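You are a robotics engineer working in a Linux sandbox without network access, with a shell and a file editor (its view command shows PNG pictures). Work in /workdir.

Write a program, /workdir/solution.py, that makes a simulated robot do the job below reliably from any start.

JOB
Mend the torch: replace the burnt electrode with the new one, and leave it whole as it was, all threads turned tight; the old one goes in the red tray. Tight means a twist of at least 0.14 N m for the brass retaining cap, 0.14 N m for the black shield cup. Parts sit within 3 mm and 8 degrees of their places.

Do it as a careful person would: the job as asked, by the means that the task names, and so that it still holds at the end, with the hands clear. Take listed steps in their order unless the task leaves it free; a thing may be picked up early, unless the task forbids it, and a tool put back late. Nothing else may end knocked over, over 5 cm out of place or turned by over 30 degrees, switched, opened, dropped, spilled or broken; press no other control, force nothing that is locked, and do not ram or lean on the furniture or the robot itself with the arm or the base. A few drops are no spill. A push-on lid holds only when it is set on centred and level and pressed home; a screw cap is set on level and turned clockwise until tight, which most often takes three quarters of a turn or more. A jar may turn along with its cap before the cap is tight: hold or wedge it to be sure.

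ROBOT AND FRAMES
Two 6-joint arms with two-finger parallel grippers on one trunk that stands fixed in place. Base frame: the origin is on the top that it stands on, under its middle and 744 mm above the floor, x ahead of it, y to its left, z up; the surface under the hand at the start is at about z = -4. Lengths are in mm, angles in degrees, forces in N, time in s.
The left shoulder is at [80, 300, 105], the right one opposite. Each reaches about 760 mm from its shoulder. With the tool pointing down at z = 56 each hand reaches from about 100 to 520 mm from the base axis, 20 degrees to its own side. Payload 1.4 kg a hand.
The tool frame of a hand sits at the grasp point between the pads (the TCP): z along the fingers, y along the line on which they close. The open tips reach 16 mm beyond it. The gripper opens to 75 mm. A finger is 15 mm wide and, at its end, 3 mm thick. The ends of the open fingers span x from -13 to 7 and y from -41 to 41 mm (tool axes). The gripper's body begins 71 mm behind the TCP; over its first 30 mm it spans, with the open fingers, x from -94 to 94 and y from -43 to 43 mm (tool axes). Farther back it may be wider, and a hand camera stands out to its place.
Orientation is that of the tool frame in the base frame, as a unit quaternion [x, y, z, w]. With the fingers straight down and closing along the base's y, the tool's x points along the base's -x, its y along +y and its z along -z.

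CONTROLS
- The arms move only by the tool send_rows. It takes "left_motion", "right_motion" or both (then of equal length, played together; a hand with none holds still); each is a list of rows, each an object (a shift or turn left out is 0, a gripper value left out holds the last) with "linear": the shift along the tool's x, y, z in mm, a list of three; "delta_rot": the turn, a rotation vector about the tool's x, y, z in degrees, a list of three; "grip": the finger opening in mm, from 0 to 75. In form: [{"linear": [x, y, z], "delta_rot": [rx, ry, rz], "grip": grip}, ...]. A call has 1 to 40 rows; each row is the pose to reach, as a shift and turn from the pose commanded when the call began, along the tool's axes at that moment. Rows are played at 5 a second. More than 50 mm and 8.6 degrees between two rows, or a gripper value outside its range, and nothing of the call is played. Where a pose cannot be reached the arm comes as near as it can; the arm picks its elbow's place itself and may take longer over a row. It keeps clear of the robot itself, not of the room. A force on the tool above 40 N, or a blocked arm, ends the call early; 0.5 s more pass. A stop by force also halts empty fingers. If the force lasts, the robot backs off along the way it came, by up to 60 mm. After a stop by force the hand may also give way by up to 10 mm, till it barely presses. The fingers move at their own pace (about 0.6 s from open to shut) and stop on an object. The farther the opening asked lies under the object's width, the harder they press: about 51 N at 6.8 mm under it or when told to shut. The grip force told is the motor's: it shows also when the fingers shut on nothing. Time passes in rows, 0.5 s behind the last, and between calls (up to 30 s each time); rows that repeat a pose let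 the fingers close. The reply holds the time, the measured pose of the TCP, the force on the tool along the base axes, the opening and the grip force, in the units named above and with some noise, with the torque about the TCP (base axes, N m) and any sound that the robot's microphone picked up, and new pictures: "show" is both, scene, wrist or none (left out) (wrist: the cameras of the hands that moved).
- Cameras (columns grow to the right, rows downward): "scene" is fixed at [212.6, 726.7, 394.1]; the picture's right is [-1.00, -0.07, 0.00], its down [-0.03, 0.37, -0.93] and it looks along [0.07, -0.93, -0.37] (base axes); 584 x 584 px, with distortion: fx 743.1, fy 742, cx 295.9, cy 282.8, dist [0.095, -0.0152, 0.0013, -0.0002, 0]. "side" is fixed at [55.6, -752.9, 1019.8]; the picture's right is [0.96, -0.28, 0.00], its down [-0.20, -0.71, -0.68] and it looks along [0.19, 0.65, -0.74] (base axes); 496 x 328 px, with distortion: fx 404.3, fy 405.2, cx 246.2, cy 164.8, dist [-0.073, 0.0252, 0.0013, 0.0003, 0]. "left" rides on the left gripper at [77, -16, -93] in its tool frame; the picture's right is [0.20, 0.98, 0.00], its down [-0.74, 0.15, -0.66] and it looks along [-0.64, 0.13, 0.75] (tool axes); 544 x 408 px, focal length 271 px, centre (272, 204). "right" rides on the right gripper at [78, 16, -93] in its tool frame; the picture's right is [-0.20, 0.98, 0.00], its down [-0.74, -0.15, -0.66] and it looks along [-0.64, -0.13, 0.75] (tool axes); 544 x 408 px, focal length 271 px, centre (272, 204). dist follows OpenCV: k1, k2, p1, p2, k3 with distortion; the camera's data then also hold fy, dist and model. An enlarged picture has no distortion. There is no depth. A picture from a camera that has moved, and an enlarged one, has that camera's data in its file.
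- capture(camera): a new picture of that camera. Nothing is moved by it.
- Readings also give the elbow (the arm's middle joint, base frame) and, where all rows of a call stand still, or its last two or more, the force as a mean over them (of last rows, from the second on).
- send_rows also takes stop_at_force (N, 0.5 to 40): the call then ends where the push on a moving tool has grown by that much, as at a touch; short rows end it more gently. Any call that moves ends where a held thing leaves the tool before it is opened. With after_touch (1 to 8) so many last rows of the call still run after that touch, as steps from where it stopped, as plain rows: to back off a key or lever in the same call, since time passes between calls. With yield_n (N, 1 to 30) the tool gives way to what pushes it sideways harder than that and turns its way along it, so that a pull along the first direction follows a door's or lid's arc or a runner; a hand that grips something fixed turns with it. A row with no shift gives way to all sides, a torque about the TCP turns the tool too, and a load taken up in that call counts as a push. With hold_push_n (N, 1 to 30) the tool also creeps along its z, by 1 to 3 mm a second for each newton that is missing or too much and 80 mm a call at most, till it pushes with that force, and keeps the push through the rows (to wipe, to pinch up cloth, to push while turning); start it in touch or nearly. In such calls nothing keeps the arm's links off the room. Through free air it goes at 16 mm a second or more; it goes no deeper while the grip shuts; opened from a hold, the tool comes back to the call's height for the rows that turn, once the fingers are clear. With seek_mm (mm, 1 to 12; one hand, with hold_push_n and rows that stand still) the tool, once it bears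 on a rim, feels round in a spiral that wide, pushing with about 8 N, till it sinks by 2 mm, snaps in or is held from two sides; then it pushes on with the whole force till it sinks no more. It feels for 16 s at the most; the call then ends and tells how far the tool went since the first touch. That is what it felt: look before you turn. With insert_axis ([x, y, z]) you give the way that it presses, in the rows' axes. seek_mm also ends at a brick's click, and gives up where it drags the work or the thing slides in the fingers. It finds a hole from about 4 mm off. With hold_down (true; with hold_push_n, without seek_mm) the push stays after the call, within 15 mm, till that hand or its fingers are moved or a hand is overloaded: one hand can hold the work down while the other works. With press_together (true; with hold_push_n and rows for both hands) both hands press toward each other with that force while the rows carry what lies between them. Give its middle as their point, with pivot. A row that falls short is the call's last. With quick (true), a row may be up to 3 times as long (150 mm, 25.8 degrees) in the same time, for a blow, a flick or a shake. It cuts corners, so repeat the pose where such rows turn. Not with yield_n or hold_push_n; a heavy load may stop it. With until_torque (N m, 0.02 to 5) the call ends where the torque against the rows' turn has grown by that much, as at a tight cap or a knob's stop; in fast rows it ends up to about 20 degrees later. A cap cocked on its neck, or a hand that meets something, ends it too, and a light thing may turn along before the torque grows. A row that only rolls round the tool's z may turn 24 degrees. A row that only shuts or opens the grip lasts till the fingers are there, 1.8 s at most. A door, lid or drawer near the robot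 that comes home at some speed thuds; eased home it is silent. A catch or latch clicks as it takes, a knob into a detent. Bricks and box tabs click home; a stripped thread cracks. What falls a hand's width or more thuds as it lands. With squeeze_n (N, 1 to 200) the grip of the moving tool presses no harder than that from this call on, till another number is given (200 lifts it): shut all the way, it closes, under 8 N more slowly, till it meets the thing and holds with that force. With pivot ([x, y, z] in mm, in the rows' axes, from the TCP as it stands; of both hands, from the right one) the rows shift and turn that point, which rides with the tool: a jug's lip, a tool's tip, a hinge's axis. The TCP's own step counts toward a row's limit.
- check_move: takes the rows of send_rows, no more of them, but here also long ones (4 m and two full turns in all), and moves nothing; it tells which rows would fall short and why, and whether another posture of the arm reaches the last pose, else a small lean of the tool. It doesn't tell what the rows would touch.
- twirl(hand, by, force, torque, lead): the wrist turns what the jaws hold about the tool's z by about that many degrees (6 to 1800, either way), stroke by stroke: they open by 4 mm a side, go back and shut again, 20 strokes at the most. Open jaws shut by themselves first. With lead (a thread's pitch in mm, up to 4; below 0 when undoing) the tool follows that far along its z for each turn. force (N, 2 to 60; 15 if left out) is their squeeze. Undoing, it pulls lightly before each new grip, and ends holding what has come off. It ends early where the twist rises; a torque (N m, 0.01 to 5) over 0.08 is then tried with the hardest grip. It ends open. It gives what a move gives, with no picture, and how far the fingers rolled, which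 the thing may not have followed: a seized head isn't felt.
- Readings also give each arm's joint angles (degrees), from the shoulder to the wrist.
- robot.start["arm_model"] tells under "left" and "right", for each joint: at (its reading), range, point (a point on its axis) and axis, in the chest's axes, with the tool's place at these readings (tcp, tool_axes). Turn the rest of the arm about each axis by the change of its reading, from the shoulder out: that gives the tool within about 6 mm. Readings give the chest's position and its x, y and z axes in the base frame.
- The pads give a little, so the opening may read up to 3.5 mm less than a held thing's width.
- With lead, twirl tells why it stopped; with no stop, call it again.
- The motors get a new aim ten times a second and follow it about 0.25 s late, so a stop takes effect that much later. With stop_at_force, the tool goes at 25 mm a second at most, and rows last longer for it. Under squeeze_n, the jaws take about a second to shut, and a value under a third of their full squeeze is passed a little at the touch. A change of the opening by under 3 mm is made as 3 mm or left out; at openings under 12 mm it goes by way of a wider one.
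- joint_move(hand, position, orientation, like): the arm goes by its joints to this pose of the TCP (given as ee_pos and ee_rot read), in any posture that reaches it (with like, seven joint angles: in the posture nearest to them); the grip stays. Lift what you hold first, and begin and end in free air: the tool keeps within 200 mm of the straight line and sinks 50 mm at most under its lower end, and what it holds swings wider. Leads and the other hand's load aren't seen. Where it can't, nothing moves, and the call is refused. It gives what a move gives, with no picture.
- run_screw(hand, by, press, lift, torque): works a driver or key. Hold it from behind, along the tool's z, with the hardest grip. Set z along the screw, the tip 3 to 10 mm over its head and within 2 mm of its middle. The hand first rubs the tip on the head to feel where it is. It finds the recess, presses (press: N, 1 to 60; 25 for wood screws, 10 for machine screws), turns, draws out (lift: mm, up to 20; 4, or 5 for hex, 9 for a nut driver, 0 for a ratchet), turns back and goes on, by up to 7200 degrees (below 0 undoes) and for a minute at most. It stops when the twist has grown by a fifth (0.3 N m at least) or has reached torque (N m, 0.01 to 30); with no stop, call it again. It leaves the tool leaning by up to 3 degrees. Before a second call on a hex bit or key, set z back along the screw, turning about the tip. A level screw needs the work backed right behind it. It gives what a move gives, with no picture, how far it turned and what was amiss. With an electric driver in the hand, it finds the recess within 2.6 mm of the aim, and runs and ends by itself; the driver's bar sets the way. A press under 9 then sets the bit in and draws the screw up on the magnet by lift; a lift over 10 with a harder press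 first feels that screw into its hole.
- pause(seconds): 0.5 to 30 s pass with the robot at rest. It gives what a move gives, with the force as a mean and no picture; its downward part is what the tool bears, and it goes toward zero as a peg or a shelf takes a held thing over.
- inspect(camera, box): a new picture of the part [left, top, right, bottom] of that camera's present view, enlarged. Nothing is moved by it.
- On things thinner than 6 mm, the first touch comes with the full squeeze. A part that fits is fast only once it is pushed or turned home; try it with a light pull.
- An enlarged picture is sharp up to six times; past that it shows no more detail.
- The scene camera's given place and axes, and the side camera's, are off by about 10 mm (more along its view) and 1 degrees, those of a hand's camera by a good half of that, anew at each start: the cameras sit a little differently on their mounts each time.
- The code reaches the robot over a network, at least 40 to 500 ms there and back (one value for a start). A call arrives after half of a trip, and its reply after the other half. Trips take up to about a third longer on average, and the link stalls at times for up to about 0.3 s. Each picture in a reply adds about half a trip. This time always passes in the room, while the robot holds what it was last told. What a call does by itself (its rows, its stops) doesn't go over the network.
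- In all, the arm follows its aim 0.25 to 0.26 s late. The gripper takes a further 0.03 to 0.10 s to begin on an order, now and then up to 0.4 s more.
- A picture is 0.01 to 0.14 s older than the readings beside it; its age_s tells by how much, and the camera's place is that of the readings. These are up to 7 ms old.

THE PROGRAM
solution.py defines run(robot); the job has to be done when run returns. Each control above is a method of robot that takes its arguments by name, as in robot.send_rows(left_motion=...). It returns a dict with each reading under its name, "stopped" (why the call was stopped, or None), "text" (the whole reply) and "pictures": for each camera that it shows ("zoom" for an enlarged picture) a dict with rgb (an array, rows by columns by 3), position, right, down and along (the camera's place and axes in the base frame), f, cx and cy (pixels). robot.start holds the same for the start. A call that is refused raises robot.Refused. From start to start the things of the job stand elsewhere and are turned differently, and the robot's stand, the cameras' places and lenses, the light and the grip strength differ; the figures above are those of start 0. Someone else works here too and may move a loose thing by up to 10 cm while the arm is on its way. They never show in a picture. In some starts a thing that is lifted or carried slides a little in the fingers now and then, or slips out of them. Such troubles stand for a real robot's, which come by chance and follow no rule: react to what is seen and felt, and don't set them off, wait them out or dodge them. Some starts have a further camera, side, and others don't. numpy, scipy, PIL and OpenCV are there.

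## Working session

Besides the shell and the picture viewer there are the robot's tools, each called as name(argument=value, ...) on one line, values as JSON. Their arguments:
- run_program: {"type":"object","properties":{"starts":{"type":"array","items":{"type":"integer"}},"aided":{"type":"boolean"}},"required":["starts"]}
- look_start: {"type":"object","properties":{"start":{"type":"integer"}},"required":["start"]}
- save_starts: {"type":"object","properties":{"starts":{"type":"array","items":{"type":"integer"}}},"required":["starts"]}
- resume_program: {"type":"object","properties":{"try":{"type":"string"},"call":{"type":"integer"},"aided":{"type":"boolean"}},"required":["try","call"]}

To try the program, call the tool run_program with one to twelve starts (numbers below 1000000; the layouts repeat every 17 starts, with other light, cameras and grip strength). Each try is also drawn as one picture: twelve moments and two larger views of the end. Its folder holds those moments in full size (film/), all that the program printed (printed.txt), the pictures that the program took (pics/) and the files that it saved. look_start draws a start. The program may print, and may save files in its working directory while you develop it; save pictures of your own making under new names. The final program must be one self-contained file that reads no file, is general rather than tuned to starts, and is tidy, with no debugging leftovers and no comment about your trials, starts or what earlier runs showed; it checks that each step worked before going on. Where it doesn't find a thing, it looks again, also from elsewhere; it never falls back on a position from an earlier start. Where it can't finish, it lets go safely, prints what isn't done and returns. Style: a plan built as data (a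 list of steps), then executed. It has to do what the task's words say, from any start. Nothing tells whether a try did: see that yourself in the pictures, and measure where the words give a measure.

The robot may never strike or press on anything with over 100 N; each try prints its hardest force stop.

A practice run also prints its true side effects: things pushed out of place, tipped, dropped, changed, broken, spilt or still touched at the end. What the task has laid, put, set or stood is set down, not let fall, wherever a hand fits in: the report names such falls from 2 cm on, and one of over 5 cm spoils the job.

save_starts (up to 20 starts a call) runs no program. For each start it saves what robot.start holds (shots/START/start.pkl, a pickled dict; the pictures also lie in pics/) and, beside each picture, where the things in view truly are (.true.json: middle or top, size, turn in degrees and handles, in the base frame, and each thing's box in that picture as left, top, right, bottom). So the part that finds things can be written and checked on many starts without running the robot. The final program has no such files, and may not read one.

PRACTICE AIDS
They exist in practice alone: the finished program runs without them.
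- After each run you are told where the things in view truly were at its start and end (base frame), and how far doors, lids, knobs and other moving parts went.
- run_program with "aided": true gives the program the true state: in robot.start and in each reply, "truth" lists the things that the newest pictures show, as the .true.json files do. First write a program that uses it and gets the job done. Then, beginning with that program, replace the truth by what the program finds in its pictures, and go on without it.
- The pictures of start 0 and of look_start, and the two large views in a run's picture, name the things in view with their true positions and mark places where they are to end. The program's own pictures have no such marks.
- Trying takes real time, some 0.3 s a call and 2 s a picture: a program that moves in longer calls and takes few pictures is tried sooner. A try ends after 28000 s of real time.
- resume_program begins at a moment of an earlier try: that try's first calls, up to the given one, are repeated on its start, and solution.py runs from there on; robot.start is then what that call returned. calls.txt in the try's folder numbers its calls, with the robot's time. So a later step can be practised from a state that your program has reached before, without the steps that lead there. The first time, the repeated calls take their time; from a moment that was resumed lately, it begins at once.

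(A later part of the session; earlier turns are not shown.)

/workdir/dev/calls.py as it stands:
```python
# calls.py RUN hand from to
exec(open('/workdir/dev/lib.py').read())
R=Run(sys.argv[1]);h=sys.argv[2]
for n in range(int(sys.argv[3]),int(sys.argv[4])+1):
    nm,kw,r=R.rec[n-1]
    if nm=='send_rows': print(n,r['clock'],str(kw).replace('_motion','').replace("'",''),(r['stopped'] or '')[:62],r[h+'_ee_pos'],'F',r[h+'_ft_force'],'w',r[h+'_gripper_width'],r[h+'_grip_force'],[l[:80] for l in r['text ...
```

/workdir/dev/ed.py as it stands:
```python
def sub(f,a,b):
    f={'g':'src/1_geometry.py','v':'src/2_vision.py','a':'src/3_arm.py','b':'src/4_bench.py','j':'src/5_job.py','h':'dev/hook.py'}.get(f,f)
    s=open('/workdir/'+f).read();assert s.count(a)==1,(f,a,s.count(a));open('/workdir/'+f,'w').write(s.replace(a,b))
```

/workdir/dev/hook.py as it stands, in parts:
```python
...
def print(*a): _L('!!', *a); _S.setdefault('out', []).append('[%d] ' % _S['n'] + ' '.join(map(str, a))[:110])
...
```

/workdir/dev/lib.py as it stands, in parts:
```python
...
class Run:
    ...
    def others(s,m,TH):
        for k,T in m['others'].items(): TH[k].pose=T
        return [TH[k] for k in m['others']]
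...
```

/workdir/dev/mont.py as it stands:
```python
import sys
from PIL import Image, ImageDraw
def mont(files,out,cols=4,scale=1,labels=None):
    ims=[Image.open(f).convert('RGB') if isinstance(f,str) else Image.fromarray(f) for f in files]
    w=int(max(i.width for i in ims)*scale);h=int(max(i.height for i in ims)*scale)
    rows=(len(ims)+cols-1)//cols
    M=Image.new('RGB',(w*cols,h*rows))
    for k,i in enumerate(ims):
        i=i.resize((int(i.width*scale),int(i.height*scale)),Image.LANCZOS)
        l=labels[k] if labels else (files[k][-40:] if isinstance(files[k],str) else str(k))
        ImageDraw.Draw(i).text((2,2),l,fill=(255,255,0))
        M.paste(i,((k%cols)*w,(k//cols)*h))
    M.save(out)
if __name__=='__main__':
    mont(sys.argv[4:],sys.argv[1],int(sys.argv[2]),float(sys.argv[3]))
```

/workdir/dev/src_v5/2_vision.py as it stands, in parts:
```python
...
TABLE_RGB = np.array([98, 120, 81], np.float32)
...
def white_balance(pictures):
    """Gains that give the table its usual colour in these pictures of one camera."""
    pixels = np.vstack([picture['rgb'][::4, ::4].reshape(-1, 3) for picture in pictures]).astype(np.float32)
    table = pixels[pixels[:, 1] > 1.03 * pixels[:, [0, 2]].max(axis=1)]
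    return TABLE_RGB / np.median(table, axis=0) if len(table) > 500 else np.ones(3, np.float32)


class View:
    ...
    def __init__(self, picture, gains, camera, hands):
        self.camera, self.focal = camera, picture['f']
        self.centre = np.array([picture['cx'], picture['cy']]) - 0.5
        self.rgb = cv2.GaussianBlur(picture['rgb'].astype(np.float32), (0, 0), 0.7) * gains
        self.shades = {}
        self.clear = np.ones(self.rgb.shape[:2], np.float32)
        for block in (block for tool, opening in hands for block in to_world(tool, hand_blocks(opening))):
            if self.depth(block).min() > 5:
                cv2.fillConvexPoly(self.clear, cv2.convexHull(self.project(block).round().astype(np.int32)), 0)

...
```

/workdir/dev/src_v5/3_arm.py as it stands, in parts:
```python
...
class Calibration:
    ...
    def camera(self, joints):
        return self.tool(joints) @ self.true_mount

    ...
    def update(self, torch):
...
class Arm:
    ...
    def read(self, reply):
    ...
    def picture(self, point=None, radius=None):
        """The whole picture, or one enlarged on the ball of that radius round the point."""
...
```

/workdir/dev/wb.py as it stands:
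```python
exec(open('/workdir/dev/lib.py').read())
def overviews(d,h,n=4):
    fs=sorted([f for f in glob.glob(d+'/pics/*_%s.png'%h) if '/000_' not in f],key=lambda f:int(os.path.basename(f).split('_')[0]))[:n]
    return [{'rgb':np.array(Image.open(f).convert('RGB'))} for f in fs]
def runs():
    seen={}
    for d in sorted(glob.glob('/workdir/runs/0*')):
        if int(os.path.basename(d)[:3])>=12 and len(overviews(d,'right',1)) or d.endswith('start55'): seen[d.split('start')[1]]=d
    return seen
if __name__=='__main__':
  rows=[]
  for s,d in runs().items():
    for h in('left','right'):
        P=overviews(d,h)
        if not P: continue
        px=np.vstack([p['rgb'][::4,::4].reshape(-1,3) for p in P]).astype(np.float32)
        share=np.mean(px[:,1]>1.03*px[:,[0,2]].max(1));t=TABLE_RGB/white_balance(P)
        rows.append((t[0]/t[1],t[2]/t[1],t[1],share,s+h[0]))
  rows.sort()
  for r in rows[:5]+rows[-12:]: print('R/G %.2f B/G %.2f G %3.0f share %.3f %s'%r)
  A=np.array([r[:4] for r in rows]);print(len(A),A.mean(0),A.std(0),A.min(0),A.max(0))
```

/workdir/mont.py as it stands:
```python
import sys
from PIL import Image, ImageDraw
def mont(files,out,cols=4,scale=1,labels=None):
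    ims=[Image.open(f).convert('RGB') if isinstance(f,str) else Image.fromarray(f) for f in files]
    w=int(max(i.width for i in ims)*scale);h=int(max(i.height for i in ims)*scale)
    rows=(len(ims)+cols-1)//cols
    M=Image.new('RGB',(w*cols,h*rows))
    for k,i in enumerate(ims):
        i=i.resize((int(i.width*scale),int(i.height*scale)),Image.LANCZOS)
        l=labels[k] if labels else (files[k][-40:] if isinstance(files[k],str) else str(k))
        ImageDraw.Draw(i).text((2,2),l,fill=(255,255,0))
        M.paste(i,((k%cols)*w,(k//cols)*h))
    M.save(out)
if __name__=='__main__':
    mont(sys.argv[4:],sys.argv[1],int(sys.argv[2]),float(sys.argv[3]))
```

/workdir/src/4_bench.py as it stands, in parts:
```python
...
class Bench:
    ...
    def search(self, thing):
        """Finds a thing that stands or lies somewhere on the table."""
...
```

save_starts(starts=[120,121,122,123,124,125,126,127,128,129,130,131,132,133,134,135,136,137,138,139])

```text
shots/120: start.pkl, pics/000_scene.true.json, pics/000_right.true.json, pics/000_left.true.json, pics/000_side.true.json
shots/121: start.pkl, pics/000_scene.true.json, pics/000_right.true.json, pics/000_left.true.json, pics/000_side.true.json
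shots/122: start.pkl, pics/000_scene.true.json, pics/000_right.true.json, pics/000_left.true.json, pics/000_side.true.json
shots/123: start.pkl, pics/000_scene.true.json, pics/000_right.true.json, pics/000_left.true.json, pics/000_side.true.json
shots/124: start.pkl, pics/000_scene.true.json, pics/000_right.true.json, pics/000_left.true.json, pics/000_side.true.json
shots/125: start.pkl, pics/000_scene.true.json, pics/000_right.true.json, pics/000_left.true.json, pics/000_side.true.json
shots/126: start.pkl, pics/000_scene.true.json, pics/000_right.true.json, pics/000_left.true.json, pics/000_side.true.json
shots/127: start.pkl, pics/000_scene.true.json, pics/000_right.true.json, pics/000_left.true.json, pics/000_side.true.json
shots/128: start.pkl, pics/000_scene.true.json, pics/000_right.true.json, pics/000_left.true.json, pics/000_side.true.json
shots/129: start.pkl, pics/000_scene.true.json, pics/000_right.true.json, pics/000_left.true.json, pics/000_side.true.json
shots/130: start.pkl, pics/000_scene.true.json, pics/000_right.true.json, pics/000_left.true.json, pics/000_side.true.json
shots/131: start.pkl, pics/000_scene.true.json, pics/000_right.true.json, pics/000_left.true.json, pics/000_side.true.json
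shots/132: start.pkl, pics/000_scene.true.json, pics/000_right.true.json, pics/000_left.true.json, pics/000_side.true.json
shots/133: start.pkl, pics/000_scene.true.json, pics/000_right.true.json, pics/000_left.true.json, pics/000_side.true.json
shots/134: start.pkl, pics/000_scene.true.json, pics/000_right.true.json, pics/000_left.true.json, pics/000_side.true.json
shots/135: start.pkl, pics/000_scene.true.json, pics/000_right.true.json, pics/000_left.true.json, pics/000_side.true.json
shots/136: start.pkl, pics/000_scene.true.json, pics/000_right.true.json, pics/000_left.true.json, pics/000_side.true.json
shots/137: start.pkl, pics/000_scene.true.json, pics/000_right.true.json, pics/000_left.true.json, pics/000_side.true.json
shots/138: start.pkl, pics/000_scene.true.json, pics/000_right.true.json, pics/000_left.true.json, pics/000_side.true.json
shots/139: start.pkl, pics/000_scene.true.json, pics/000_right.true.json, pics/000_left.true.json, pics/000_side.true.json
```

save_starts(starts=[140,141,142,143,144,145,146,147,148,149,150,151,152,153,154,155,156,157,158,159])

```text
shots/140: start.pkl, pics/000_scene.true.json, pics/000_right.true.json, pics/000_left.true.json, pics/000_side.true.json
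shots/141: start.pkl, pics/000_scene.true.json, pics/000_right.true.json, pics/000_left.true.json, pics/000_side.true.json
shots/142: start.pkl, pics/000_scene.true.json, pics/000_right.true.json, pics/000_left.true.json, pics/000_side.true.json
shots/143: start.pkl, pics/000_scene.true.json, pics/000_right.true.json, pics/000_left.true.json, pics/000_side.true.json
shots/144: start.pkl, pics/000_scene.true.json, pics/000_right.true.json, pics/000_left.true.json, pics/000_side.true.json
shots/145: start.pkl, pics/000_scene.true.json, pics/000_right.true.json, pics/000_left.true.json, pics/000_side.true.json
shots/146: start.pkl, pics/000_scene.true.json, pics/000_right.true.json, pics/000_left.true.json, pics/000_side.true.json
shots/147: start.pkl, pics/000_scene.true.json, pics/000_right.true.json, pics/000_left.true.json, pics/000_side.true.json
shots/148: start.pkl, pics/000_scene.true.json, pics/000_right.true.json, pics/000_left.true.json, pics/000_side.true.json
shots/149: start.pkl, pics/000_scene.true.json, pics/000_right.true.json, pics/000_left.true.json, pics/000_side.true.json
shots/150: start.pkl, pics/000_scene.true.json, pics/000_right.true.json, pics/000_left.true.json, pics/000_side.true.json
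shots/151: start.pkl, pics/000_scene.true.json, pics/000_right.true.json, pics/000_left.true.json, pics/000_side.true.json
shots/152: start.pkl, pics/000_scene.true.json, pics/000_right.true.json, pics/000_left.true.json, pics/000_side.true.json
shots/153: start.pkl, pics/000_scene.true.json, pics/000_right.true.json, pics/000_left.true.json, pics/000_side.true.json
shots/154: start.pkl, pics/000_scene.true.json, pics/000_right.true.json, pics/000_left.true.json, pics/000_side.true.json
shots/155: start.pkl, pics/000_scene.true.json, pics/000_right.true.json, pics/000_left.true.json, pics/000_side.true.json
shots/156: start.pkl, pics/000_scene.true.json, pics/000_right.true.json, pics/000_left.true.json, pics/000_side.true.json
shots/157: start.pkl, pics/000_scene.true.json, pics/000_right.true.json, pics/000_left.true.json, pics/000_side.true.json
shots/158: start.pkl, pics/000_scene.true.json, pics/000_right.true.json, pics/000_left.true.json, pics/000_side.true.json
shots/159: start.pkl, pics/000_scene.true.json, pics/000_right.true.json, pics/000_left.true.json, pics/000_side.true.json
```

save_starts(starts=[160,161,162,163,164,165,166,167,168,169,170,171,172,173,174,175,176,177,178,179])

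```text
shots/160: start.pkl, pics/000_scene.true.json, pics/000_right.true.json, pics/000_left.true.json, pics/000_side.true.json
shots/161: start.pkl, pics/000_scene.true.json, pics/000_right.true.json, pics/000_left.true.json, pics/000_side.true.json
shots/162: start.pkl, pics/000_scene.true.json, pics/000_right.true.json, pics/000_left.true.json, pics/000_side.true.json
shots/163: start.pkl, pics/000_scene.true.json, pics/000_right.true.json, pics/000_left.true.json, pics/000_side.true.json
shots/164: start.pkl, pics/000_scene.true.json, pics/000_right.true.json, pics/000_left.true.json, pics/000_side.true.json
shots/165: start.pkl, pics/000_scene.true.json, pics/000_right.true.json, pics/000_left.true.json, pics/000_side.true.json
shots/166: start.pkl, pics/000_scene.true.json, pics/000_right.true.json, pics/000_left.true.json, pics/000_side.true.json
shots/167: start.pkl, pics/000_scene.true.json, pics/000_right.true.json, pics/000_left.true.json, pics/000_side.true.json
shots/168: start.pkl, pics/000_scene.true.json, pics/000_right.true.json, pics/000_left.true.json, pics/000_side.true.json
shots/169: start.pkl, pics/000_scene.true.json, pics/000_right.true.json, pics/000_left.true.json, pics/000_side.true.json
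shots/170: start.pkl, pics/000_scene.true.json, pics/000_right.true.json, pics/000_left.true.json, pics/000_side.true.json
shots/171: start.pkl, pics/000_scene.true.json, pics/000_right.true.json, pics/000_left.true.json, pics/000_side.true.json
shots/172: start.pkl, pics/000_scene.true.json, pics/000_right.true.json, pics/000_left.true.json, pics/000_side.true.json
shots/173: start.pkl, pics/000_scene.true.json, pics/000_right.true.json, pics/000_left.true.json, pics/000_side.true.json
shots/174: start.pkl, pics/000_scene.true.json, pics/000_right.true.json, pics/000_left.true.json, pics/000_side.true.json
shots/175: start.pkl, pics/000_scene.true.json, pics/000_right.true.json, pics/000_left.true.json, pics/000_side.true.json
shots/176: start.pkl, pics/000_scene.true.json, pics/000_right.true.json, pics/000_left.true.json, pics/000_side.true.json
shots/177: start.pkl, pics/000_scene.true.json, pics/000_right.true.json, pics/000_left.true.json, pics/000_side.true.json
shots/178: start.pkl, pics/000_scene.true.json, pics/000_right.true.json, pics/000_left.true.json, pics/000_side.true.json
shots/179: start.pkl, pics/000_scene.true.json, pics/000_right.true.json, pics/000_left.true.json, pics/000_side.true.json
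```

save_starts(starts=[180,181,182,183,184,185,186,187,188,189,190,191,192,193,194,195,196,197,198,199])

```text
shots/180: start.pkl, pics/000_scene.true.json, pics/000_right.true.json, pics/000_left.true.json, pics/000_side.true.json
shots/181: start.pkl, pics/000_scene.true.json, pics/000_right.true.json, pics/000_left.true.json, pics/000_side.true.json
shots/182: start.pkl, pics/000_scene.true.json, pics/000_right.true.json, pics/000_left.true.json, pics/000_side.true.json
shots/183: start.pkl, pics/000_scene.true.json, pics/000_right.true.json, pics/000_left.true.json, pics/000_side.true.json
shots/184: start.pkl, pics/000_scene.true.json, pics/000_right.true.json, pics/000_left.true.json, pics/000_side.true.json
shots/185: start.pkl, pics/000_scene.true.json, pics/000_right.true.json, pics/000_left.true.json, pics/000_side.true.json
shots/186: start.pkl, pics/000_scene.true.json, pics/000_right.true.json, pics/000_left.true.json, pics/000_side.true.json
shots/187: start.pkl, pics/000_scene.true.json, pics/000_right.true.json, pics/000_left.true.json, pics/000_side.true.json
shots/188: start.pkl, pics/000_scene.true.json, pics/000_right.true.json, pics/000_left.true.json, pics/000_side.true.json
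shots/189: start.pkl, pics/000_scene.true.json, pics/000_right.true.json, pics/000_left.true.json, pics/000_side.true.json
shots/190: start.pkl, pics/000_scene.true.json, pics/000_right.true.json, pics/000_left.true.json, pics/000_side.true.json
shots/191: start.pkl, pics/000_scene.true.json, pics/000_right.true.json, pics/000_left.true.json, pics/000_side.true.json
shots/192: start.pkl, pics/000_scene.true.json, pics/000_right.true.json, pics/000_left.true.json, pics/000_side.true.json
shots/193: start.pkl, pics/000_scene.true.json, pics/000_right.true.json, pics/000_left.true.json, pics/000_side.true.json
shots/194: start.pkl, pics/000_scene.true.json, pics/000_right.true.json, pics/000_left.true.json, pics/000_side.true.json
shots/195: start.pkl, pics/000_scene.true.json, pics/000_right.true.json, pics/000_left.true.json, pics/000_side.true.json
shots/196: start.pkl, pics/000_scene.true.json, pics/000_right.true.json, pics/000_left.true.json, pics/000_side.true.json
shots/197: start.pkl, pics/000_scene.true.json, pics/000_right.true.json, pics/000_left.true.json, pics/000_side.true.json
shots/198: start.pkl, pics/000_scene.true.json, pics/000_right.true.json, pics/000_left.true.json, pics/000_side.true.json
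shots/199: start.pkl, pics/000_scene.true.json, pics/000_right.true.json, pics/000_left.true.json, pics/000_side.true.json
```

```bash
cd /workdir && cat > dev/cams.py <<'EOF'
exec(open('/workdir/dev/lib.py').read())
import json
D={d.split('start')[1]:d for d in sorted(glob.glob('/workdir/runs/0*'))}
D.update({os.path.basename(d):d for d in glob.glob('/workdir/shots/*')})
rows=[];files=[]
for s,d in D.items():
    for h in('left','right'):
        f=f'{d}/pics/000_{h}.png'
        if not os.path.exists(f): continue
        a=np.array(Image.open(f).convert('RGB')).astype(np.float32);H,W=a.shape[:2]
        b=cv2.GaussianBlur(a,(0,0),1.5);m=np.zeros((H,W),bool)
        for x in((.2,.72) if h=='left' else (.28,.8)): m[int(.66*H):int(.78*H),int((x-.04)*W):int((x+.04)*W)]=1
        px=b[m]+1;g=a[...,1]
        noise=np.mean(np.minimum(abs(g-b[...,1])[m],10))
        gr=lambda x:np.hypot(cv2.Sobel(x,-1,1,0),cv2.Sobel(x,-1,0,1))
        sharp=np.percentile(gr(g),99)/np.percentile(gr(b[...,1].copy()),99)
        rows.append([np.median(px[:,0]/px[:,1]),np.median(px[:,2]/px[:,1]),np.median(px[:,1]),g.mean(),noise,sharp,np.percentile(b[...,1],1),np.percentile(b[...,1],99),W]);files.append((f,s+h[0]))
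A=np.array(rows);print(len(A));pick=[]
for k,n in enumerate('R/G B/G fingerG meanG noise sharp p1 p99 W'.split()):
    o=np.argsort(A[:,k]);print(n,'med %.2f'%np.median(A[:,k]),'|',*['%s:%.2f'%(files[i][1],A[i,k]) for i in o[:5]],'|',*['%s:%.2f'%(files[i][1],A[i,k]) for i in o[-5:]])
    if k in(0,1,3,4,5,6): pick+=[o[0],o[-1]]
pick=list(dict.fromkeys(pick))
mont([files[i][0] for i in pick],'/workdir/v/a.png',4,.5,[files[i][1] for i in pick])
EOF
python3 dev/cams.py
```

```text
318
R/G med 1.16 | 167r:0.97 5r:1.03 146l:1.03 198l:1.04 121l:1.06 | 164r:1.26 127l:1.27 125r:1.27 117r:1.29 55l:1.50
B/G med 0.80 | 28r:0.65 28l:0.67 55l:0.68 16l:0.69 29l:0.69 | 163r:0.86 5r:0.87 151r:0.87 184r:0.87 167r:0.93
fingerG med 58.33 | 176r:32.49 165l:33.62 188r:34.46 17l:34.92 129r:38.28 | 49l:79.68 132l:82.34 192l:83.02 51r:85.95 48r:87.11
meanG med 113.79 | 14r:87.71 126l:88.48 22r:88.57 168l:91.40 186r:92.18 | 51l:139.16 115r:139.55 199l:142.24 165r:144.96 48r:145.43
noise med 1.79 | 176r:0.64 48r:0.74 142r:0.82 154r:0.83 51l:0.84 | 15l:2.79 128r:2.80 6l:2.81 161l:2.87 176l:3.00
sharp med 1.84 | 20r:1.33 56r:1.37 17r:1.38 175r:1.42 141r:1.42 | 167l:2.38 41l:2.44 180l:2.46 40l:2.49 6l:2.50
p1 med 23.94 | 168l:14.48 34l:14.68 126l:15.40 22r:15.69 119l:15.83 | 51r:35.39 115r:36.26 165r:36.27 132l:36.63 48r:41.97
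p99 med 234.78 | 22r:169.41 14r:185.80 164r:186.03 170r:187.61 174r:188.78 | 1060l:254.83 197l:254.86 51l:254.87 190r:254.87 48r:254.89
W med 544.00 | 12l:544.00 12r:544.00 10l:544.00 10r:544.00 3l:544.00 | 191r:544.00 140l:544.00 140r:544.00 153l:544.00 153r:544.00
```

View /workdir/v/a.png

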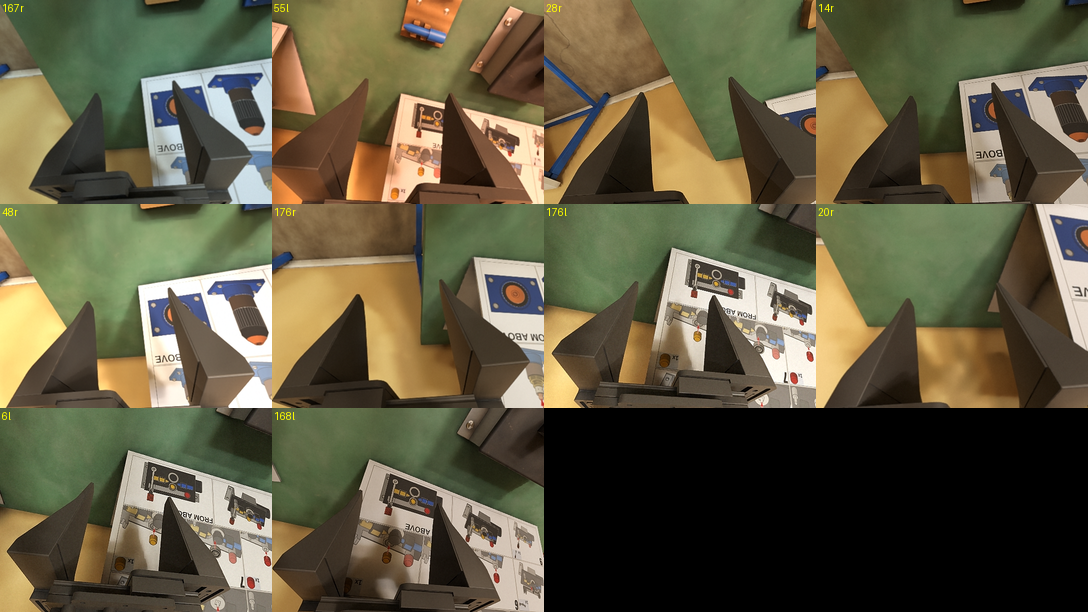

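```bash
cd /workdir && rm -rf dev/src_v6 && cp -r src dev/src_v6 && cat > dev/e.py <<'EOF'
exec(open('/workdir/dev/ed.py').read())
sub('v','''    """Gains that give the table its usual colour in these pictures of one camera."""
    pixels = np.vstack([picture['rgb'][::4, ::4].reshape(-1, 3) for picture in pictures]).astype(np.float32)
    table = pixels[pixels[:, 1] > 1.03 * pixels[:, [0, 2]].max(axis=1)]
    return TABLE_RGB / np.median(table, axis=0) if len(table) > 500 else np.ones(3, np.float32)
''','''    """Gains that give the table, the greenest large surface, its usual colour in these pictures of one camera."""
    pixels = np.vstack([picture['rgb'][::4, ::4].reshape(-1, 3) for picture in pictures]).astype(np.float32)
    greenness = pixels[:, 1] / (pixels[:, 0] + 10)
    rough = pixels * TABLE_RGB / np.median(pixels[greenness >= np.percentile(greenness, 75)], axis=0)
    return TABLE_RGB / np.median(pixels[rough[:, 1] > 1.03 * rough[:, [0, 2]].max(axis=1)], axis=0)


def balanced(rgb, gains):
    """The picture, smoothed and in its true colours. A channel at its limit counts as no weaker than the others."""
    raw = cv2.GaussianBlur(rgb.astype(np.float32), (0, 0), 0.7)
    rgb = raw * gains
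    return np.where(raw > 245, rgb.max(axis=2, keepdims=True), rgb)
''')
sub('v','''cv2.GaussianBlur(picture['rgb'].astype(np.float32), (0, 0), 0.7) * gains''','''balanced(picture['rgb'], gains)''')
EOF
grep -c 'def balanced' src/2_vision.py; python3 dev/e.py; cat > dev/wb2.py <<'EOF'
src=open('/workdir/dev/wb.py').read().split("if __name__")[0];exec(src)
rows=[]
for s,d in runs().items():
    for h in('left','right'):
        P=overviews(d,h)
        if len(P)<4: continue
        px=np.vstack([p['rgb'][::4,::4].reshape(-1,3) for p in P]).astype(np.float32)
        t=px[px[:,1]>1.03*px[:,[0,2]].max(1)];new=TABLE_RGB/white_balance(P)
        if s=='55': print(h,new,white_balance(P).dtype,balanced(P[0]['rgb'],white_balance(P)).dtype);continue
        rows.append(new-np.median(t,0))
A=np.array(rows);print(len(A),A.mean(0),A.min(0),A.max(0))
EOF
python3 dev/wb2.py; python3 - <<'EOF'
from PIL import Image;import numpy as np
a=np.array(Image.open('/workdir/runs/026_start55/pics/006_zoom.png').convert('RGB'))
print(a[45:75:3,370].tolist());print(np.bincount(a[...,0].ravel(),minlength=256)[236:])
EOF
sh mk.sh "TRIES=6"
```

```text
0
left [121. 112.  65.] float32 float32
116 [-0.03 -0.02  0.02] [-2. -3. -3.] [2. 2. 2.]
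[[206, 119, 58], [119, 46, 0], [169, 78, 1], [240, 157, 44], [255, 255, 201], [255, 195, 114], [232, 112, 8], [240, 121, 18], [190, 95, 25], [185, 103, 49]]
[  410   401   370   423   428   474   484   501   440   424   414   443
   462   510   497   595   613  1317  3659 14237]
```

run_program(starts=[55,167,59,1060], aided=true)

```text
start 55: the program ran to its end; ended at 1484 s after 660 calls; force stops 0; side effects: none; picture: runs/032_start55/film.png
truly, at the start (base frame, mm): new electrode middle [296.0, -177.0, 12.0], turned -150.0 degrees; black shield cup middle [282.0, -13.0, 88.0], turned -96.0 degrees; red tray top [297.0, 136.0, -4.0], turned -96.0 degrees; blue inlet guide middle [369.0, 313.0, 10.0], turned 175.0 degrees; brass outlet guide middle [310.0, 323.0, 10.0], turned -6.0 degrees; torch leaflet middle [487.0, -97.0, 125.0], turned -92.0 degrees; yellow axle cap middle [224.0, 364.0, 0.0], turned 84.0 degrees; red tray middle [297.0, 136.0, 4.0], turned -96.0 degrees; red pivot cap middle [229.0, 424.0, 0.0], turned 84.0 degrees; feed drive leaflet middle [607.0, 497.0, 125.0], turned -96.0 degrees; pressure arm middle [342.0, 717.0, 11.0], turned -6.0 degrees
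truly, at the end (base frame, mm): new electrode middle [282.0, -13.0, 84.0], turned -95.0 degrees; black shield cup middle [282.0, -13.0, 88.0], turned 18.0 degrees; burnt electrode middle [294.0, 134.0, 2.0], turned 0.0 degrees; red tray top [297.0, 136.0, -4.0], turned -96.0 degrees; brass outlet guide middle [310.0, 323.0, 10.0], turned -6.0 degrees; yellow axle cap middle [224.0, 364.0, 0.0], turned 84.0 degrees; blue inlet guide middle [369.0, 313.0, 10.0], turned 175.0 degrees; red pivot cap middle [229.0, 424.0, 0.0], turned 84.0 degrees; red tray middle [297.0, 136.0, 4.0], turned -96.0 degrees; torch leaflet middle [487.0, -97.0, 125.0], turned -92.0 degrees; feed drive leaflet middle [607.0, 497.0, 125.0], turned -96.0 degrees
[660] The torch is mended.

start 167: the program ran to its end; ended at 1519 s after 646 calls; force stops 0; side effects: none; picture: runs/032_start167/film.png
truly, at the start (base frame, mm): new electrode middle [108.0, -45.0, 13.0], turned 85.0 degrees; black shield cup middle [241.0, -86.0, 89.0], turned -94.0 degrees; red tray top [251.0, 63.0, -3.0], turned -94.0 degrees; blue inlet guide middle [318.0, 242.0, 11.0], turned 176.0 degrees; brass outlet guide middle [259.0, 250.0, 11.0], turned -4.0 degrees; feed drive leaflet middle [551.0, 434.0, 125.0], turned -94.0 degrees; yellow axle cap middle [171.0, 289.0, 1.0], turned 86.0 degrees; red pivot cap middle [175.0, 349.0, 1.0], turned 86.0 degrees; torch leaflet middle [457.0, -86.0, 125.0], turned -90.0 degrees; pressure roller middle [180.0, 414.0, -1.0], turned -94.0 degrees; red tray middle [251.0, 63.0, 5.0], turned -94.0 degrees; black roll knob middle [184.0, 484.0, 5.0], turned 86.0 degrees; square-bored drive roll middle [190.0, 559.0, -1.0], turned -94.0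 degrees; pressure arm middle [279.0, 645.0, 12.0], turned -4.0 degrees
truly, at the end (base frame, mm): new electrode middle [240.0, -86.0, 85.0], turned 56.0 degrees; black shield cup middle [241.0, -86.0, 89.0], turned 72.0 degrees; burnt electrode middle [250.0, 61.0, 3.0], turned 178.0 degrees; red tray top [251.0, 63.0, -3.0], turned -94.0 degrees; brass outlet guide middle [259.0, 250.0, 11.0], turned -4.0 degrees; yellow axle cap middle [171.0, 289.0, 1.0], turned 86.0 degrees; blue inlet guide middle [318.0, 242.0, 11.0], turned 176.0 degrees; red pivot cap middle [175.0, 349.0, 1.0], turned 86.0 degrees; pressure roller middle [180.0, 414.0, -1.0], turned -94.0 degrees; black roll knob middle [184.0, 484.0, 5.0], turned 86.0 degrees; red tray middle [251.0, 63.0, 5.0], turned -94.0 degrees; square-bored drive roll middle [190.0, 559.0, -1.0], turned -94.0 degrees; feed drive leaflet middle [551.0, 434.0, 125.0], turned -94.0 degrees; torch leaflet middle [457.0, -86.0, 125.0], turned -90.0 degrees; pressure arm middle [279.0, 645.0, 12.0], turned -4.0 degrees
[518] While trying to screw the shield cup on: the shield cup is not where it was
[646] The torch is mended.

start 59: the program ran to its end; ended at 1306 s after 642 calls; force stops 0; side effects: none; picture: runs/032_start59/film.png
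truly, at the start (base frame, mm): new electrode middle [282.0, -175.0, 20.0], turned -135.0 degrees; black shield cup middle [264.0, -9.0, 96.0], turned -93.0 degrees; red tray top [272.0, 140.0, 4.0], turned -93.0 degrees; blue inlet guide middle [337.0, 320.0, 18.0], turned 177.0 degrees; brass outlet guide middle [277.0, 327.0, 18.0], turned -3.0 degrees; red tray middle [272.0, 140.0, 12.0], turned -93.0 degrees; yellow axle cap middle [189.0, 365.0, 8.0], turned 87.0 degrees; red pivot cap middle [192.0, 425.0, 8.0], turned 87.0 degrees; feed drive leaflet middle [566.0, 515.0, 133.0], turned -93.0 degrees; pressure roller middle [195.0, 490.0, 6.0], turned -93.0 degrees; torch leaflet middle [493.0, -30.0, 133.0], turned -103.0 degrees; black roll knob middle [199.0, 560.0, 12.0], turned 87.0 degrees; square-bored drive roll middle [203.0, 635.0, 6.0], turned -93.0 degrees
truly, at the end (base frame, mm): new electrode middle [264.0, -9.0, 92.0], turned -80.0 degrees; black shield cup middle [264.0, -9.0, 96.0], turned 11.0 degrees; burnt electrode middle [274.0, 139.0, 10.0], turned -89.0 degrees; red tray top [272.0, 140.0, 4.0], turned -93.0 degrees; brass outlet guide middle [277.0, 327.0, 18.0], turned -3.0 degrees; yellow axle cap middle [189.0, 365.0, 8.0], turned 87.0 degrees; blue inlet guide middle [337.0, 320.0, 18.0], turned 177.0 degrees; red tray middle [272.0, 140.0, 12.0], turned -93.0 degrees; pressure roller middle [195.0, 490.0, 6.0], turned -93.0 degrees; black roll knob middle [199.0, 560.0, 12.0], turned 87.0 degrees; square-bored drive roll middle [203.0, 635.0, 6.0], turned -93.0 degrees; torch leaflet middle [493.0, -30.0, 133.0], turned -103.0 degrees; feed drive leaflet middle [566.0, 515.0, 133.0], turned -93.0 degrees
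[642] The torch is mended.

start 1060: the program ran to its end; ended at 1328 s after 687 calls; force stops 0; side effects: none; picture: runs/032_start1060/film.png
truly, at the start (base frame, mm): new electrode middle [83.0, -119.0, 19.0], turned -75.0 degrees; black shield cup middle [184.0, -22.0, 95.0], turned -96.0 degrees; blue inlet guide middle [273.0, 303.0, 17.0], turned 174.0 degrees; brass outlet guide middle [213.0, 313.0, 17.0], turned -6.0 degrees; feed drive leaflet middle [512.0, 486.0, 132.0], turned -96.0 degrees; red tray middle [199.0, 127.0, 11.0], turned -96.0 degrees; yellow axle cap middle [127.0, 356.0, 7.0], turned 84.0 degrees; red pivot cap middle [134.0, 415.0, 7.0], turned 84.0 degrees; torch leaflet middle [422.0, -178.0, 132.0], turned -108.0 degrees; pressure roller middle [140.0, 480.0, 5.0], turned -96.0 degrees; black roll knob middle [148.0, 550.0, 11.0], turned 84.0 degrees; square-bored drive roll middle [155.0, 624.0, 5.0], turned -96.0 degrees
truly, at the end (base frame, mm): new electrode middle [184.0, -22.0, 91.0], turned -137.0 degrees; black shield cup middle [184.0, -22.0, 95.0], turned 18.0 degrees; burnt electrode middle [201.0, 131.0, 10.0], turned 87.0 degrees; red tray top [199.0, 127.0, 3.0], turned -96.0 degrees; brass outlet guide middle [213.0, 313.0, 17.0], turned -6.0 degrees; blue inlet guide middle [273.0, 303.0, 17.0], turned 174.0 degrees; yellow axle cap middle [127.0, 356.0, 7.0], turned 84.0 degrees; red pivot cap middle [134.0, 415.0, 7.0], turned 84.0 degrees; red tray middle [199.0, 127.0, 11.0], turned -96.0 degrees; torch leaflet middle [422.0, -178.0, 132.0], turned -108.0 degrees; pressure roller middle [140.0, 480.0, 5.0], turned -96.0 degrees; black roll knob middle [148.0, 550.0,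 11.0], turned 84.0 degrees; feed drive leaflet middle [512.0, 486.0, 132.0], turned -96.0 degrees; square-bored drive roll middle [155.0, 624.0, 5.0], turned -96.0 degrees
[244] While trying to take the retaining cap off: the retaining cap has slipped out of the fingers
[687] The torch is mended.
```

```bash
cd /workdir && for s in 55 167 59 1060; do python3 - <<EOF
import re,numpy as np
L=open('runs/032_start$s/log.txt').read().split('\n')
q=[(float(m.group(2)),m.group(1)) for l in L for m in [re.search(r'measure (.*?) \[.*? q ([0-9.]+)',l)] if m]
print($s,len(q),'median',np.median([a for a,b in q]),sorted(q)[:5])
EOF
done; grep -h STEP runs/032_start59/log.txt | sed -n 17,22p | cut -c1-90; f(){ sed -n $2,$3p runs/$1/calls.txt | awk '{printf "%s:%s%.1f ", $1,substr($4,1,1),$2-t; t=$2}'; echo; }; f 026_start59 268 325; echo; f 032_start59 268 325; echo; grep -h STEP runs/032_start1060/log.txt | sed -n 9,12p | cut -c1-90; f 026_start1060 135 170
```

```text
55 75 median 0.94 [(0.64, 'retaining cap'), (0.73, 'nozzle'), (0.8, 'new electrode'), (0.86, 'new electrode'), (0.86, 'nozzle')]
167 77 median 0.94 [(0.0, 'torch'), (0.04, 'shield cup'), (0.76, 'new electrode'), (0.8, 'shield cup'), (0.81, 'shield cup')]
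59 73 median 0.95 [(0.75, 'new electrode'), (0.77, 'new electrode'), (0.79, 'nozzle'), (0.81, 'new electrode'), (0.85, 'nozzle')]
1060 79 median 0.95 [(0.6, 'shield cup'), (0.72, 'nozzle'), (0.78, 'retaining cap'), (0.79, 'retaining cap'), (0.8, 'new electrode')]
[270 588s] STEP take the swirl ring off / set_aside cpu 39
[291 626s] STEP put the burnt electrode in the tray / locate cpu 43
[291 626s] STEP put the burnt electrode in the tray / discard cpu 43
[320 680s] STEP put the new electrode in / locate cpu 49
[320 680s] STEP put the new electrode in / mount cpu 49
[353 732s] STEP put the swirl ring on / locate cpu 54
268:s594.2 269:s1.3 270:s1.3 271:s1.6 272:s2.5 273:i0.2 274:s7.2 275:s3.9 276:i0.2 277:i0.6 278:s2.5 279:s1.3 280:s1.3 281:s2.5 282:s3.0 283:s2.7 284:i0.2 285:i0.3 286:s2.5 287:s1.3 288:s1.4 289:s1.3 290:s1.3 291:s1.3 292:s1.6 293:s2.5 294:i0.2 295:s6.0 296:s4.0 297:i0.2 298:i0.6 299:s2.4 300:s1.4 301:s2.5 302:s2.7 303:s3.5 304:i0.2 305:i0.4 306:s2.5 307:s1.5 308:s1.6 309:s1.5 310:s1.3 311:s1.3 312:s1.3 313:s1.5 314:s2.6 315:s1.3 316:s1.3 317:s1.5 318:s2.0 319:s6.2 320:s4.2 321:i0.2 322:s2.5 323:i0.2 324:s1.6 325:s1.3 

268:s586.5 269:s1.3 270:i0.2 271:s6.3 272:s3.9 273:i0.2 274:i0.6 275:s2.3 276:s1.3 277:s2.5 278:s3.0 279:s2.6 280:i0.2 281:i0.4 282:s2.4 283:s1.5 284:s1.6 285:s1.5 286:s1.3 287:s1.3 288:s1.3 289:s1.5 290:s2.6 291:i0.2 292:s6.3 293:s3.9 294:i0.2 295:i0.6 296:s2.4 297:s1.3 298:s1.3 299:s2.5 300:s2.8 301:s3.4 302:i0.2 303:i0.4 304:s2.5 305:s1.3 306:s1.4 307:s1.3 308:s1.3 309:s1.3 310:s1.5 311:s1.5 312:s2.5 313:s1.3 314:s1.3 315:s2.8 316:c0.2 317:s4.0 318:i0.3 319:s3.2 320:i0.2 321:s7.3 322:s4.1 323:i0.2 324:s2.5 325:i0.2 

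[98 152s] STEP take the shield cup off / unscrew cpu 27
[156 309s] STEP take the shield cup off / set_aside cpu 28
[178 349s] STEP take the retaining cap off / locate cpu 30
[178 349s] STEP take the retaining cap off / unscrew cpu 30
135:s263.2 136:s1.6 137:s6.6 138:s1.4 139:s6.6 140:s1.2 141:s2.0 142:s1.6 143:s1.6 144:s6.6 145:s1.4 146:s6.6 147:s1.2 148:s1.2 149:s2.0 150:s1.6 151:s1.6 152:s1.4 153:s4.0 154:s2.4 155:i0.1 156:i0.4 157:s5.7 158:s4.1 159:i0.0 160:i0.4 161:s3.0 162:s2.6 163:s3.7 164:p1.6 165:s1.6 166:s4.1 167:s4.0 168:s3.6 169:s1.2 170:s4.0 
```

```bash
cd /workdir && python3 dev/calls.py 32_59 left 309 315; python3 - <<'EOF'
exec(open('/workdir/dev/lib.py').read())
R=Run('32_59')
for n in range(310,315): print(n,R.rec[n-1][2]['left_joint angles'])
EOF
python3 dev/calls.py 32_1060 right 241 245; cp solution.py /tmp/keep.py; cat > solution.py <<'EOF'
def run(robot):
    keep = lambda r: [l[:110] for l in r['text'].split('\n') if not l.startswith(('left', 'chest', 'right_joint', 'right_elbow', 'right_ee_rot', 'right_wrist'))]
    print(keep(robot.start)); print(keep(robot.pause(seconds=1)))
    robot.capture(camera='left'); robot.capture(camera='right')
EOF
```

```text
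309 660.9 {left: 3}  [279.2, 146.8, 41.9] F [-1.0, 0.3, -0.1] w 12.2 22.4 []
310 662.4 {left: 3}  [278.7, 146.5, 40.5] F [0.9, -1.6, 2.0] w 12.2 22.4 []
311 663.9 {left: 3}  [278.4, 147.3, 39.8] F [0.3, -0.8, 1.0] w 28.2 0.1 []
312 666.4 {left: 9}  [278.2, 147.3, 109.9] F [0.1, 0.0, -0.5] w 28.2 0.1 []
313 667.7 {left: 3}  [278.0, 147.3, 111.7] F [-0.5, 0.7, -0.4] w 28.2 0.1 []
314 669.0 {left: 3}  [277.5, 148.1, 111.8] F [-0.3, -0.8, 0.6] w 28.2 0.0 []
315 671.8 {left: 10}  [237.1, 179.4, 191.6] F [0.8, -0.7, 1.7] w 74.2 0.0 []
310 [26.9, 28.1, 0.0, 95.9, 75.0, 81.8, 18.7]
311 [26.7, 28.1, 0.0, 96.2, 74.8, 81.6, 18.5]
312 [26.6, 21.9, 0.0, 87.5, 86.8, 81.4, 18.6]
313 [26.5, 21.7, 0.0, 87.3, 87.1, 81.4, 18.9]
314 [26.5, 21.5, 0.0, 87.6, 87.1, 81.4, 18.9]
241 520.8 {left: 3}  [228.6, -335.1, 229.6] F [-0.5, 0.2, -0.2] w 75.0 0.1 []
242 523.1 {left: 3, squeeze_n: 25}  [228.6, -335.1, 229.6] F [0.9, 0.5, 0.8] w 75.0 0.1 []
243 525.2 {left: 14} stopped in row 8 (left hand): the held thing left the tool; th [228.6, -335.1, 229.6] F [-0.7, 0.3, 0.2] w 75.0 0.0 []
245 528.2 {left: 3}  [228.6, -334.9, 229.7] F [-0.6, -0.2, -0.1] w 75.0 0.1 []
```

resume_program(try="026_start1060", call=163)

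```text
start 1060: the program ran to its end; ended at 338 s after 3 calls; force stops 0; side effects: none; picture: runs/033_start1060/film.png
truly, at the start (base frame, mm): new electrode middle [83.0, -119.0, 19.0], turned -75.0 degrees; black shield cup middle [184.0, -22.0, 95.0], turned -96.0 degrees; blue inlet guide middle [273.0, 303.0, 17.0], turned 174.0 degrees; brass outlet guide middle [213.0, 313.0, 17.0], turned -6.0 degrees; feed drive leaflet middle [512.0, 486.0, 132.0], turned -96.0 degrees; red tray middle [199.0, 127.0, 11.0], turned -96.0 degrees; yellow axle cap middle [127.0, 356.0, 7.0], turned 84.0 degrees; red pivot cap middle [134.0, 415.0, 7.0], turned 84.0 degrees; torch leaflet middle [422.0, -178.0, 132.0], turned -108.0 degrees; pressure roller middle [140.0, 480.0, 5.0], turned -96.0 degrees; black roll knob middle [148.0, 550.0, 11.0], turned 84.0 degrees; square-bored drive roll middle [155.0, 624.0, 5.0], turned -96.0 degrees
truly, at the end (base frame, mm): new electrode middle [83.0, -119.0, 19.0], turned -75.0 degrees; black shield cup middle [184.0, -22.0, 100.0], turned 20.0 degrees; red tray middle [199.0, 127.0, 11.0], turned -96.0 degrees; torch leaflet middle [422.0, -178.0, 132.0], turned -108.0 degrees; brass outlet guide middle [213.0, 313.0, 17.0], turned -6.0 degrees; blue inlet guide middle [273.0, 303.0, 17.0], turned 174.0 degrees; yellow axle cap middle [127.0, 356.0, 7.0], turned 84.0 degrees
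['clock: 335.8', 'right_ee_pos: [228.7, -336.1, 228.0]', 'right_ft_force: [0.5, 1.2, 0.1]', 'right_mean force: [-0.1, 0.41, 0.61]', 'right_gripper_width: 74.6', 'right_grip_force: 0.1', 'stopped in row 16 (left hand): the held thing left the tool; the commanded pose is now the measured one']
['clock: 337.4', 'right_ee_pos: [228.8, -336.0, 228.0]', 'right_ft_force: [0.6, 0.4, -0.3]', 'right_mean force: [-0.01, 0.2, 0.25]', 'right_gripper_width: 74.6', 'right_grip_force: 0.0']
```

```bash
cd /workdir && cat > solution.py <<'EOF'
def run(robot):
    show = lambda r: print(r['clock'], r['left_ee_pos'], r['left_gripper_width'], r['left_grip_force'])
    show(robot.start)
    for _ in range(4): show(robot.pause(seconds=1))
EOF
python3 - <<'EOF'
import glob,pickle
for f in sorted(glob.glob('/workdir/runs/0*/log.pkl')):
    if 'held thing left' not in open(f[:-3]+'txt').read(): continue
    rec=pickle.load(open(f,'rb'))['rec']
    for n,(nm,kw,r) in enumerate(rec):
        s=r.get('stopped') or ''
        if 'held thing' in s and 'INJECT' not in open(f[:-3]+'txt').read():
            h='left' if 'left hand' in s else 'right'
            print(f.split('/')[3],n+1,s[11:17],[(x[0][0],x[2].get(h+'_gripper_width'),x[2].get(h+'_grip_force')) for x in rec[n-1:n+2]], round(r[h+'_ee_pos'][2]-rec[n-1][2][h+'_ee_pos'][2]))
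EOF
```

```text
Traceback (most recent call last):
  File "<stdin>", line 3, in <module>
FileNotFoundError: [Errno 2] No such file or directory: '/workdir/runs/004_start10/log.txt'
```

resume_program(try="026_start1060", call=163)

```text
start 1060: the program ran to its end; ended at 342 s after 4 calls; force stops 0; side effects: none; picture: runs/034_start1060/film.png
truly, at the start (base frame, mm): new electrode middle [83.0, -119.0, 19.0], turned -75.0 degrees; black shield cup middle [184.0, -22.0, 95.0], turned -96.0 degrees; blue inlet guide middle [273.0, 303.0, 17.0], turned 174.0 degrees; brass outlet guide middle [213.0, 313.0, 17.0], turned -6.0 degrees; feed drive leaflet middle [512.0, 486.0, 132.0], turned -96.0 degrees; red tray middle [199.0, 127.0, 11.0], turned -96.0 degrees; yellow axle cap middle [127.0, 356.0, 7.0], turned 84.0 degrees; red pivot cap middle [134.0, 415.0, 7.0], turned 84.0 degrees; torch leaflet middle [422.0, -178.0, 132.0], turned -108.0 degrees; pressure roller middle [140.0, 480.0, 5.0], turned -96.0 degrees; black roll knob middle [148.0, 550.0, 11.0], turned 84.0 degrees; square-bored drive roll middle [155.0, 624.0, 5.0], turned -96.0 degrees
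truly, at the end (base frame, mm): new electrode middle [83.0, -119.0, 19.0], turned -75.0 degrees; black shield cup middle [184.0, -22.0, 100.0], turned 20.0 degrees; red tray top [199.0, 127.0, 3.0], turned -96.0 degrees; red tray middle [199.0, 127.0, 11.0], turned -96.0 degrees; torch leaflet middle [422.0, -178.0, 132.0], turned -108.0 degrees; brass outlet guide middle [213.0, 313.0, 17.0], turned -6.0 degrees; blue inlet guide middle [273.0, 303.0, 17.0], turned 174.0 degrees; yellow axle cap middle [127.0, 356.0, 7.0], turned 84.0 degrees
335.8 [182.0, -18.6, 182.3] 36.2 0.0
337.4 [182.0, -18.5, 182.2] 7.3 0.0
339.0 [181.9, -18.6, 182.2] 0.0 0.1
340.6 [181.9, -18.6, 182.2] 0.0 0.0
342.1 [181.9, -18.6, 182.2] 0.0 0.0
```

```bash
cd /workdir && cat > solution.py <<'EOF'
def run(robot):
    r = robot.start
    print(r['left_ee_pos'], r['left_joint angles'], r['left_ft_force'], r['left_gripper_width'], r['stopped'])
EOF
python3 -c "
import pickle;print(pickle.load(open('/workdir/shots/100/start.pkl','rb'))['arm_model']['left']['range'])"
```

```text
[[-148.0, 173.0], [-88.0, 118.0], [0.0, 0.0], [2.0, 175.0], [-88.0, 88.0], [2.0, 178.0], [-118.0, 118.0]]
```

resume_program(try="026_start59", call=316)

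```text
start 59: the program ran to its end; ended at 682 s after 0 calls; force stops 0; side effects: none; picture: runs/035_start59/film.png
truly, at the start (base frame, mm): new electrode middle [282.0, -175.0, 20.0], turned -135.0 degrees; black shield cup middle [264.0, -9.0, 96.0], turned -93.0 degrees; red tray top [272.0, 140.0, 4.0], turned -93.0 degrees; blue inlet guide middle [337.0, 320.0, 18.0], turned 177.0 degrees; brass outlet guide middle [277.0, 327.0, 18.0], turned -3.0 degrees; red tray middle [272.0, 140.0, 12.0], turned -93.0 degrees; yellow axle cap middle [189.0, 365.0, 8.0], turned 87.0 degrees; red pivot cap middle [192.0, 425.0, 8.0], turned 87.0 degrees; feed drive leaflet middle [566.0, 515.0, 133.0], turned -93.0 degrees; pressure roller middle [195.0, 490.0, 6.0], turned -93.0 degrees; torch leaflet middle [493.0, -30.0, 133.0], turned -103.0 degrees; black roll knob middle [199.0, 560.0, 12.0], turned 87.0 degrees; square-bored drive roll middle [203.0, 635.0, 6.0], turned -93.0 degrees
truly, at the end (base frame, mm): new electrode middle [282.0, -175.0, 20.0], turned -135.0 degrees; cream swirl ring middle [115.0, -51.0, 8.0], turned -72.0 degrees; brass retaining cap middle [176.0, -90.0, 19.0], turned 32.0 degrees; black shield cup middle [167.0, 10.0, 34.0], turned 41.0 degrees; burnt electrode middle [274.0, 142.0, 10.0], turned -89.0 degrees; red tray top [272.0, 140.0, 4.0], turned -93.0 degrees; red tray middle [272.0, 140.0, 12.0], turned -93.0 degrees; brass outlet guide middle [277.0, 327.0, 18.0], turned -3.0 degrees; blue inlet guide middle [337.0, 320.0, 18.0], turned 177.0 degrees; yellow axle cap middle [189.0, 365.0, 8.0], turned 87.0 degrees; torch leaflet middle [493.0, -30.0, 133.0], turned -103.0 degrees; pressure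 roller middle [195.0, 490.0, 6.0], turned -93.0 degrees; black roll knob middle [199.0, 560.0, 12.0], turned 87.0 degrees
[277.8, 149.2, 111.3] [26.2, 21.5, 0.0, 87.7, 87.0, 81.2, 18.6] [-0.5, 0.1, -0.4] 28.2 None
```

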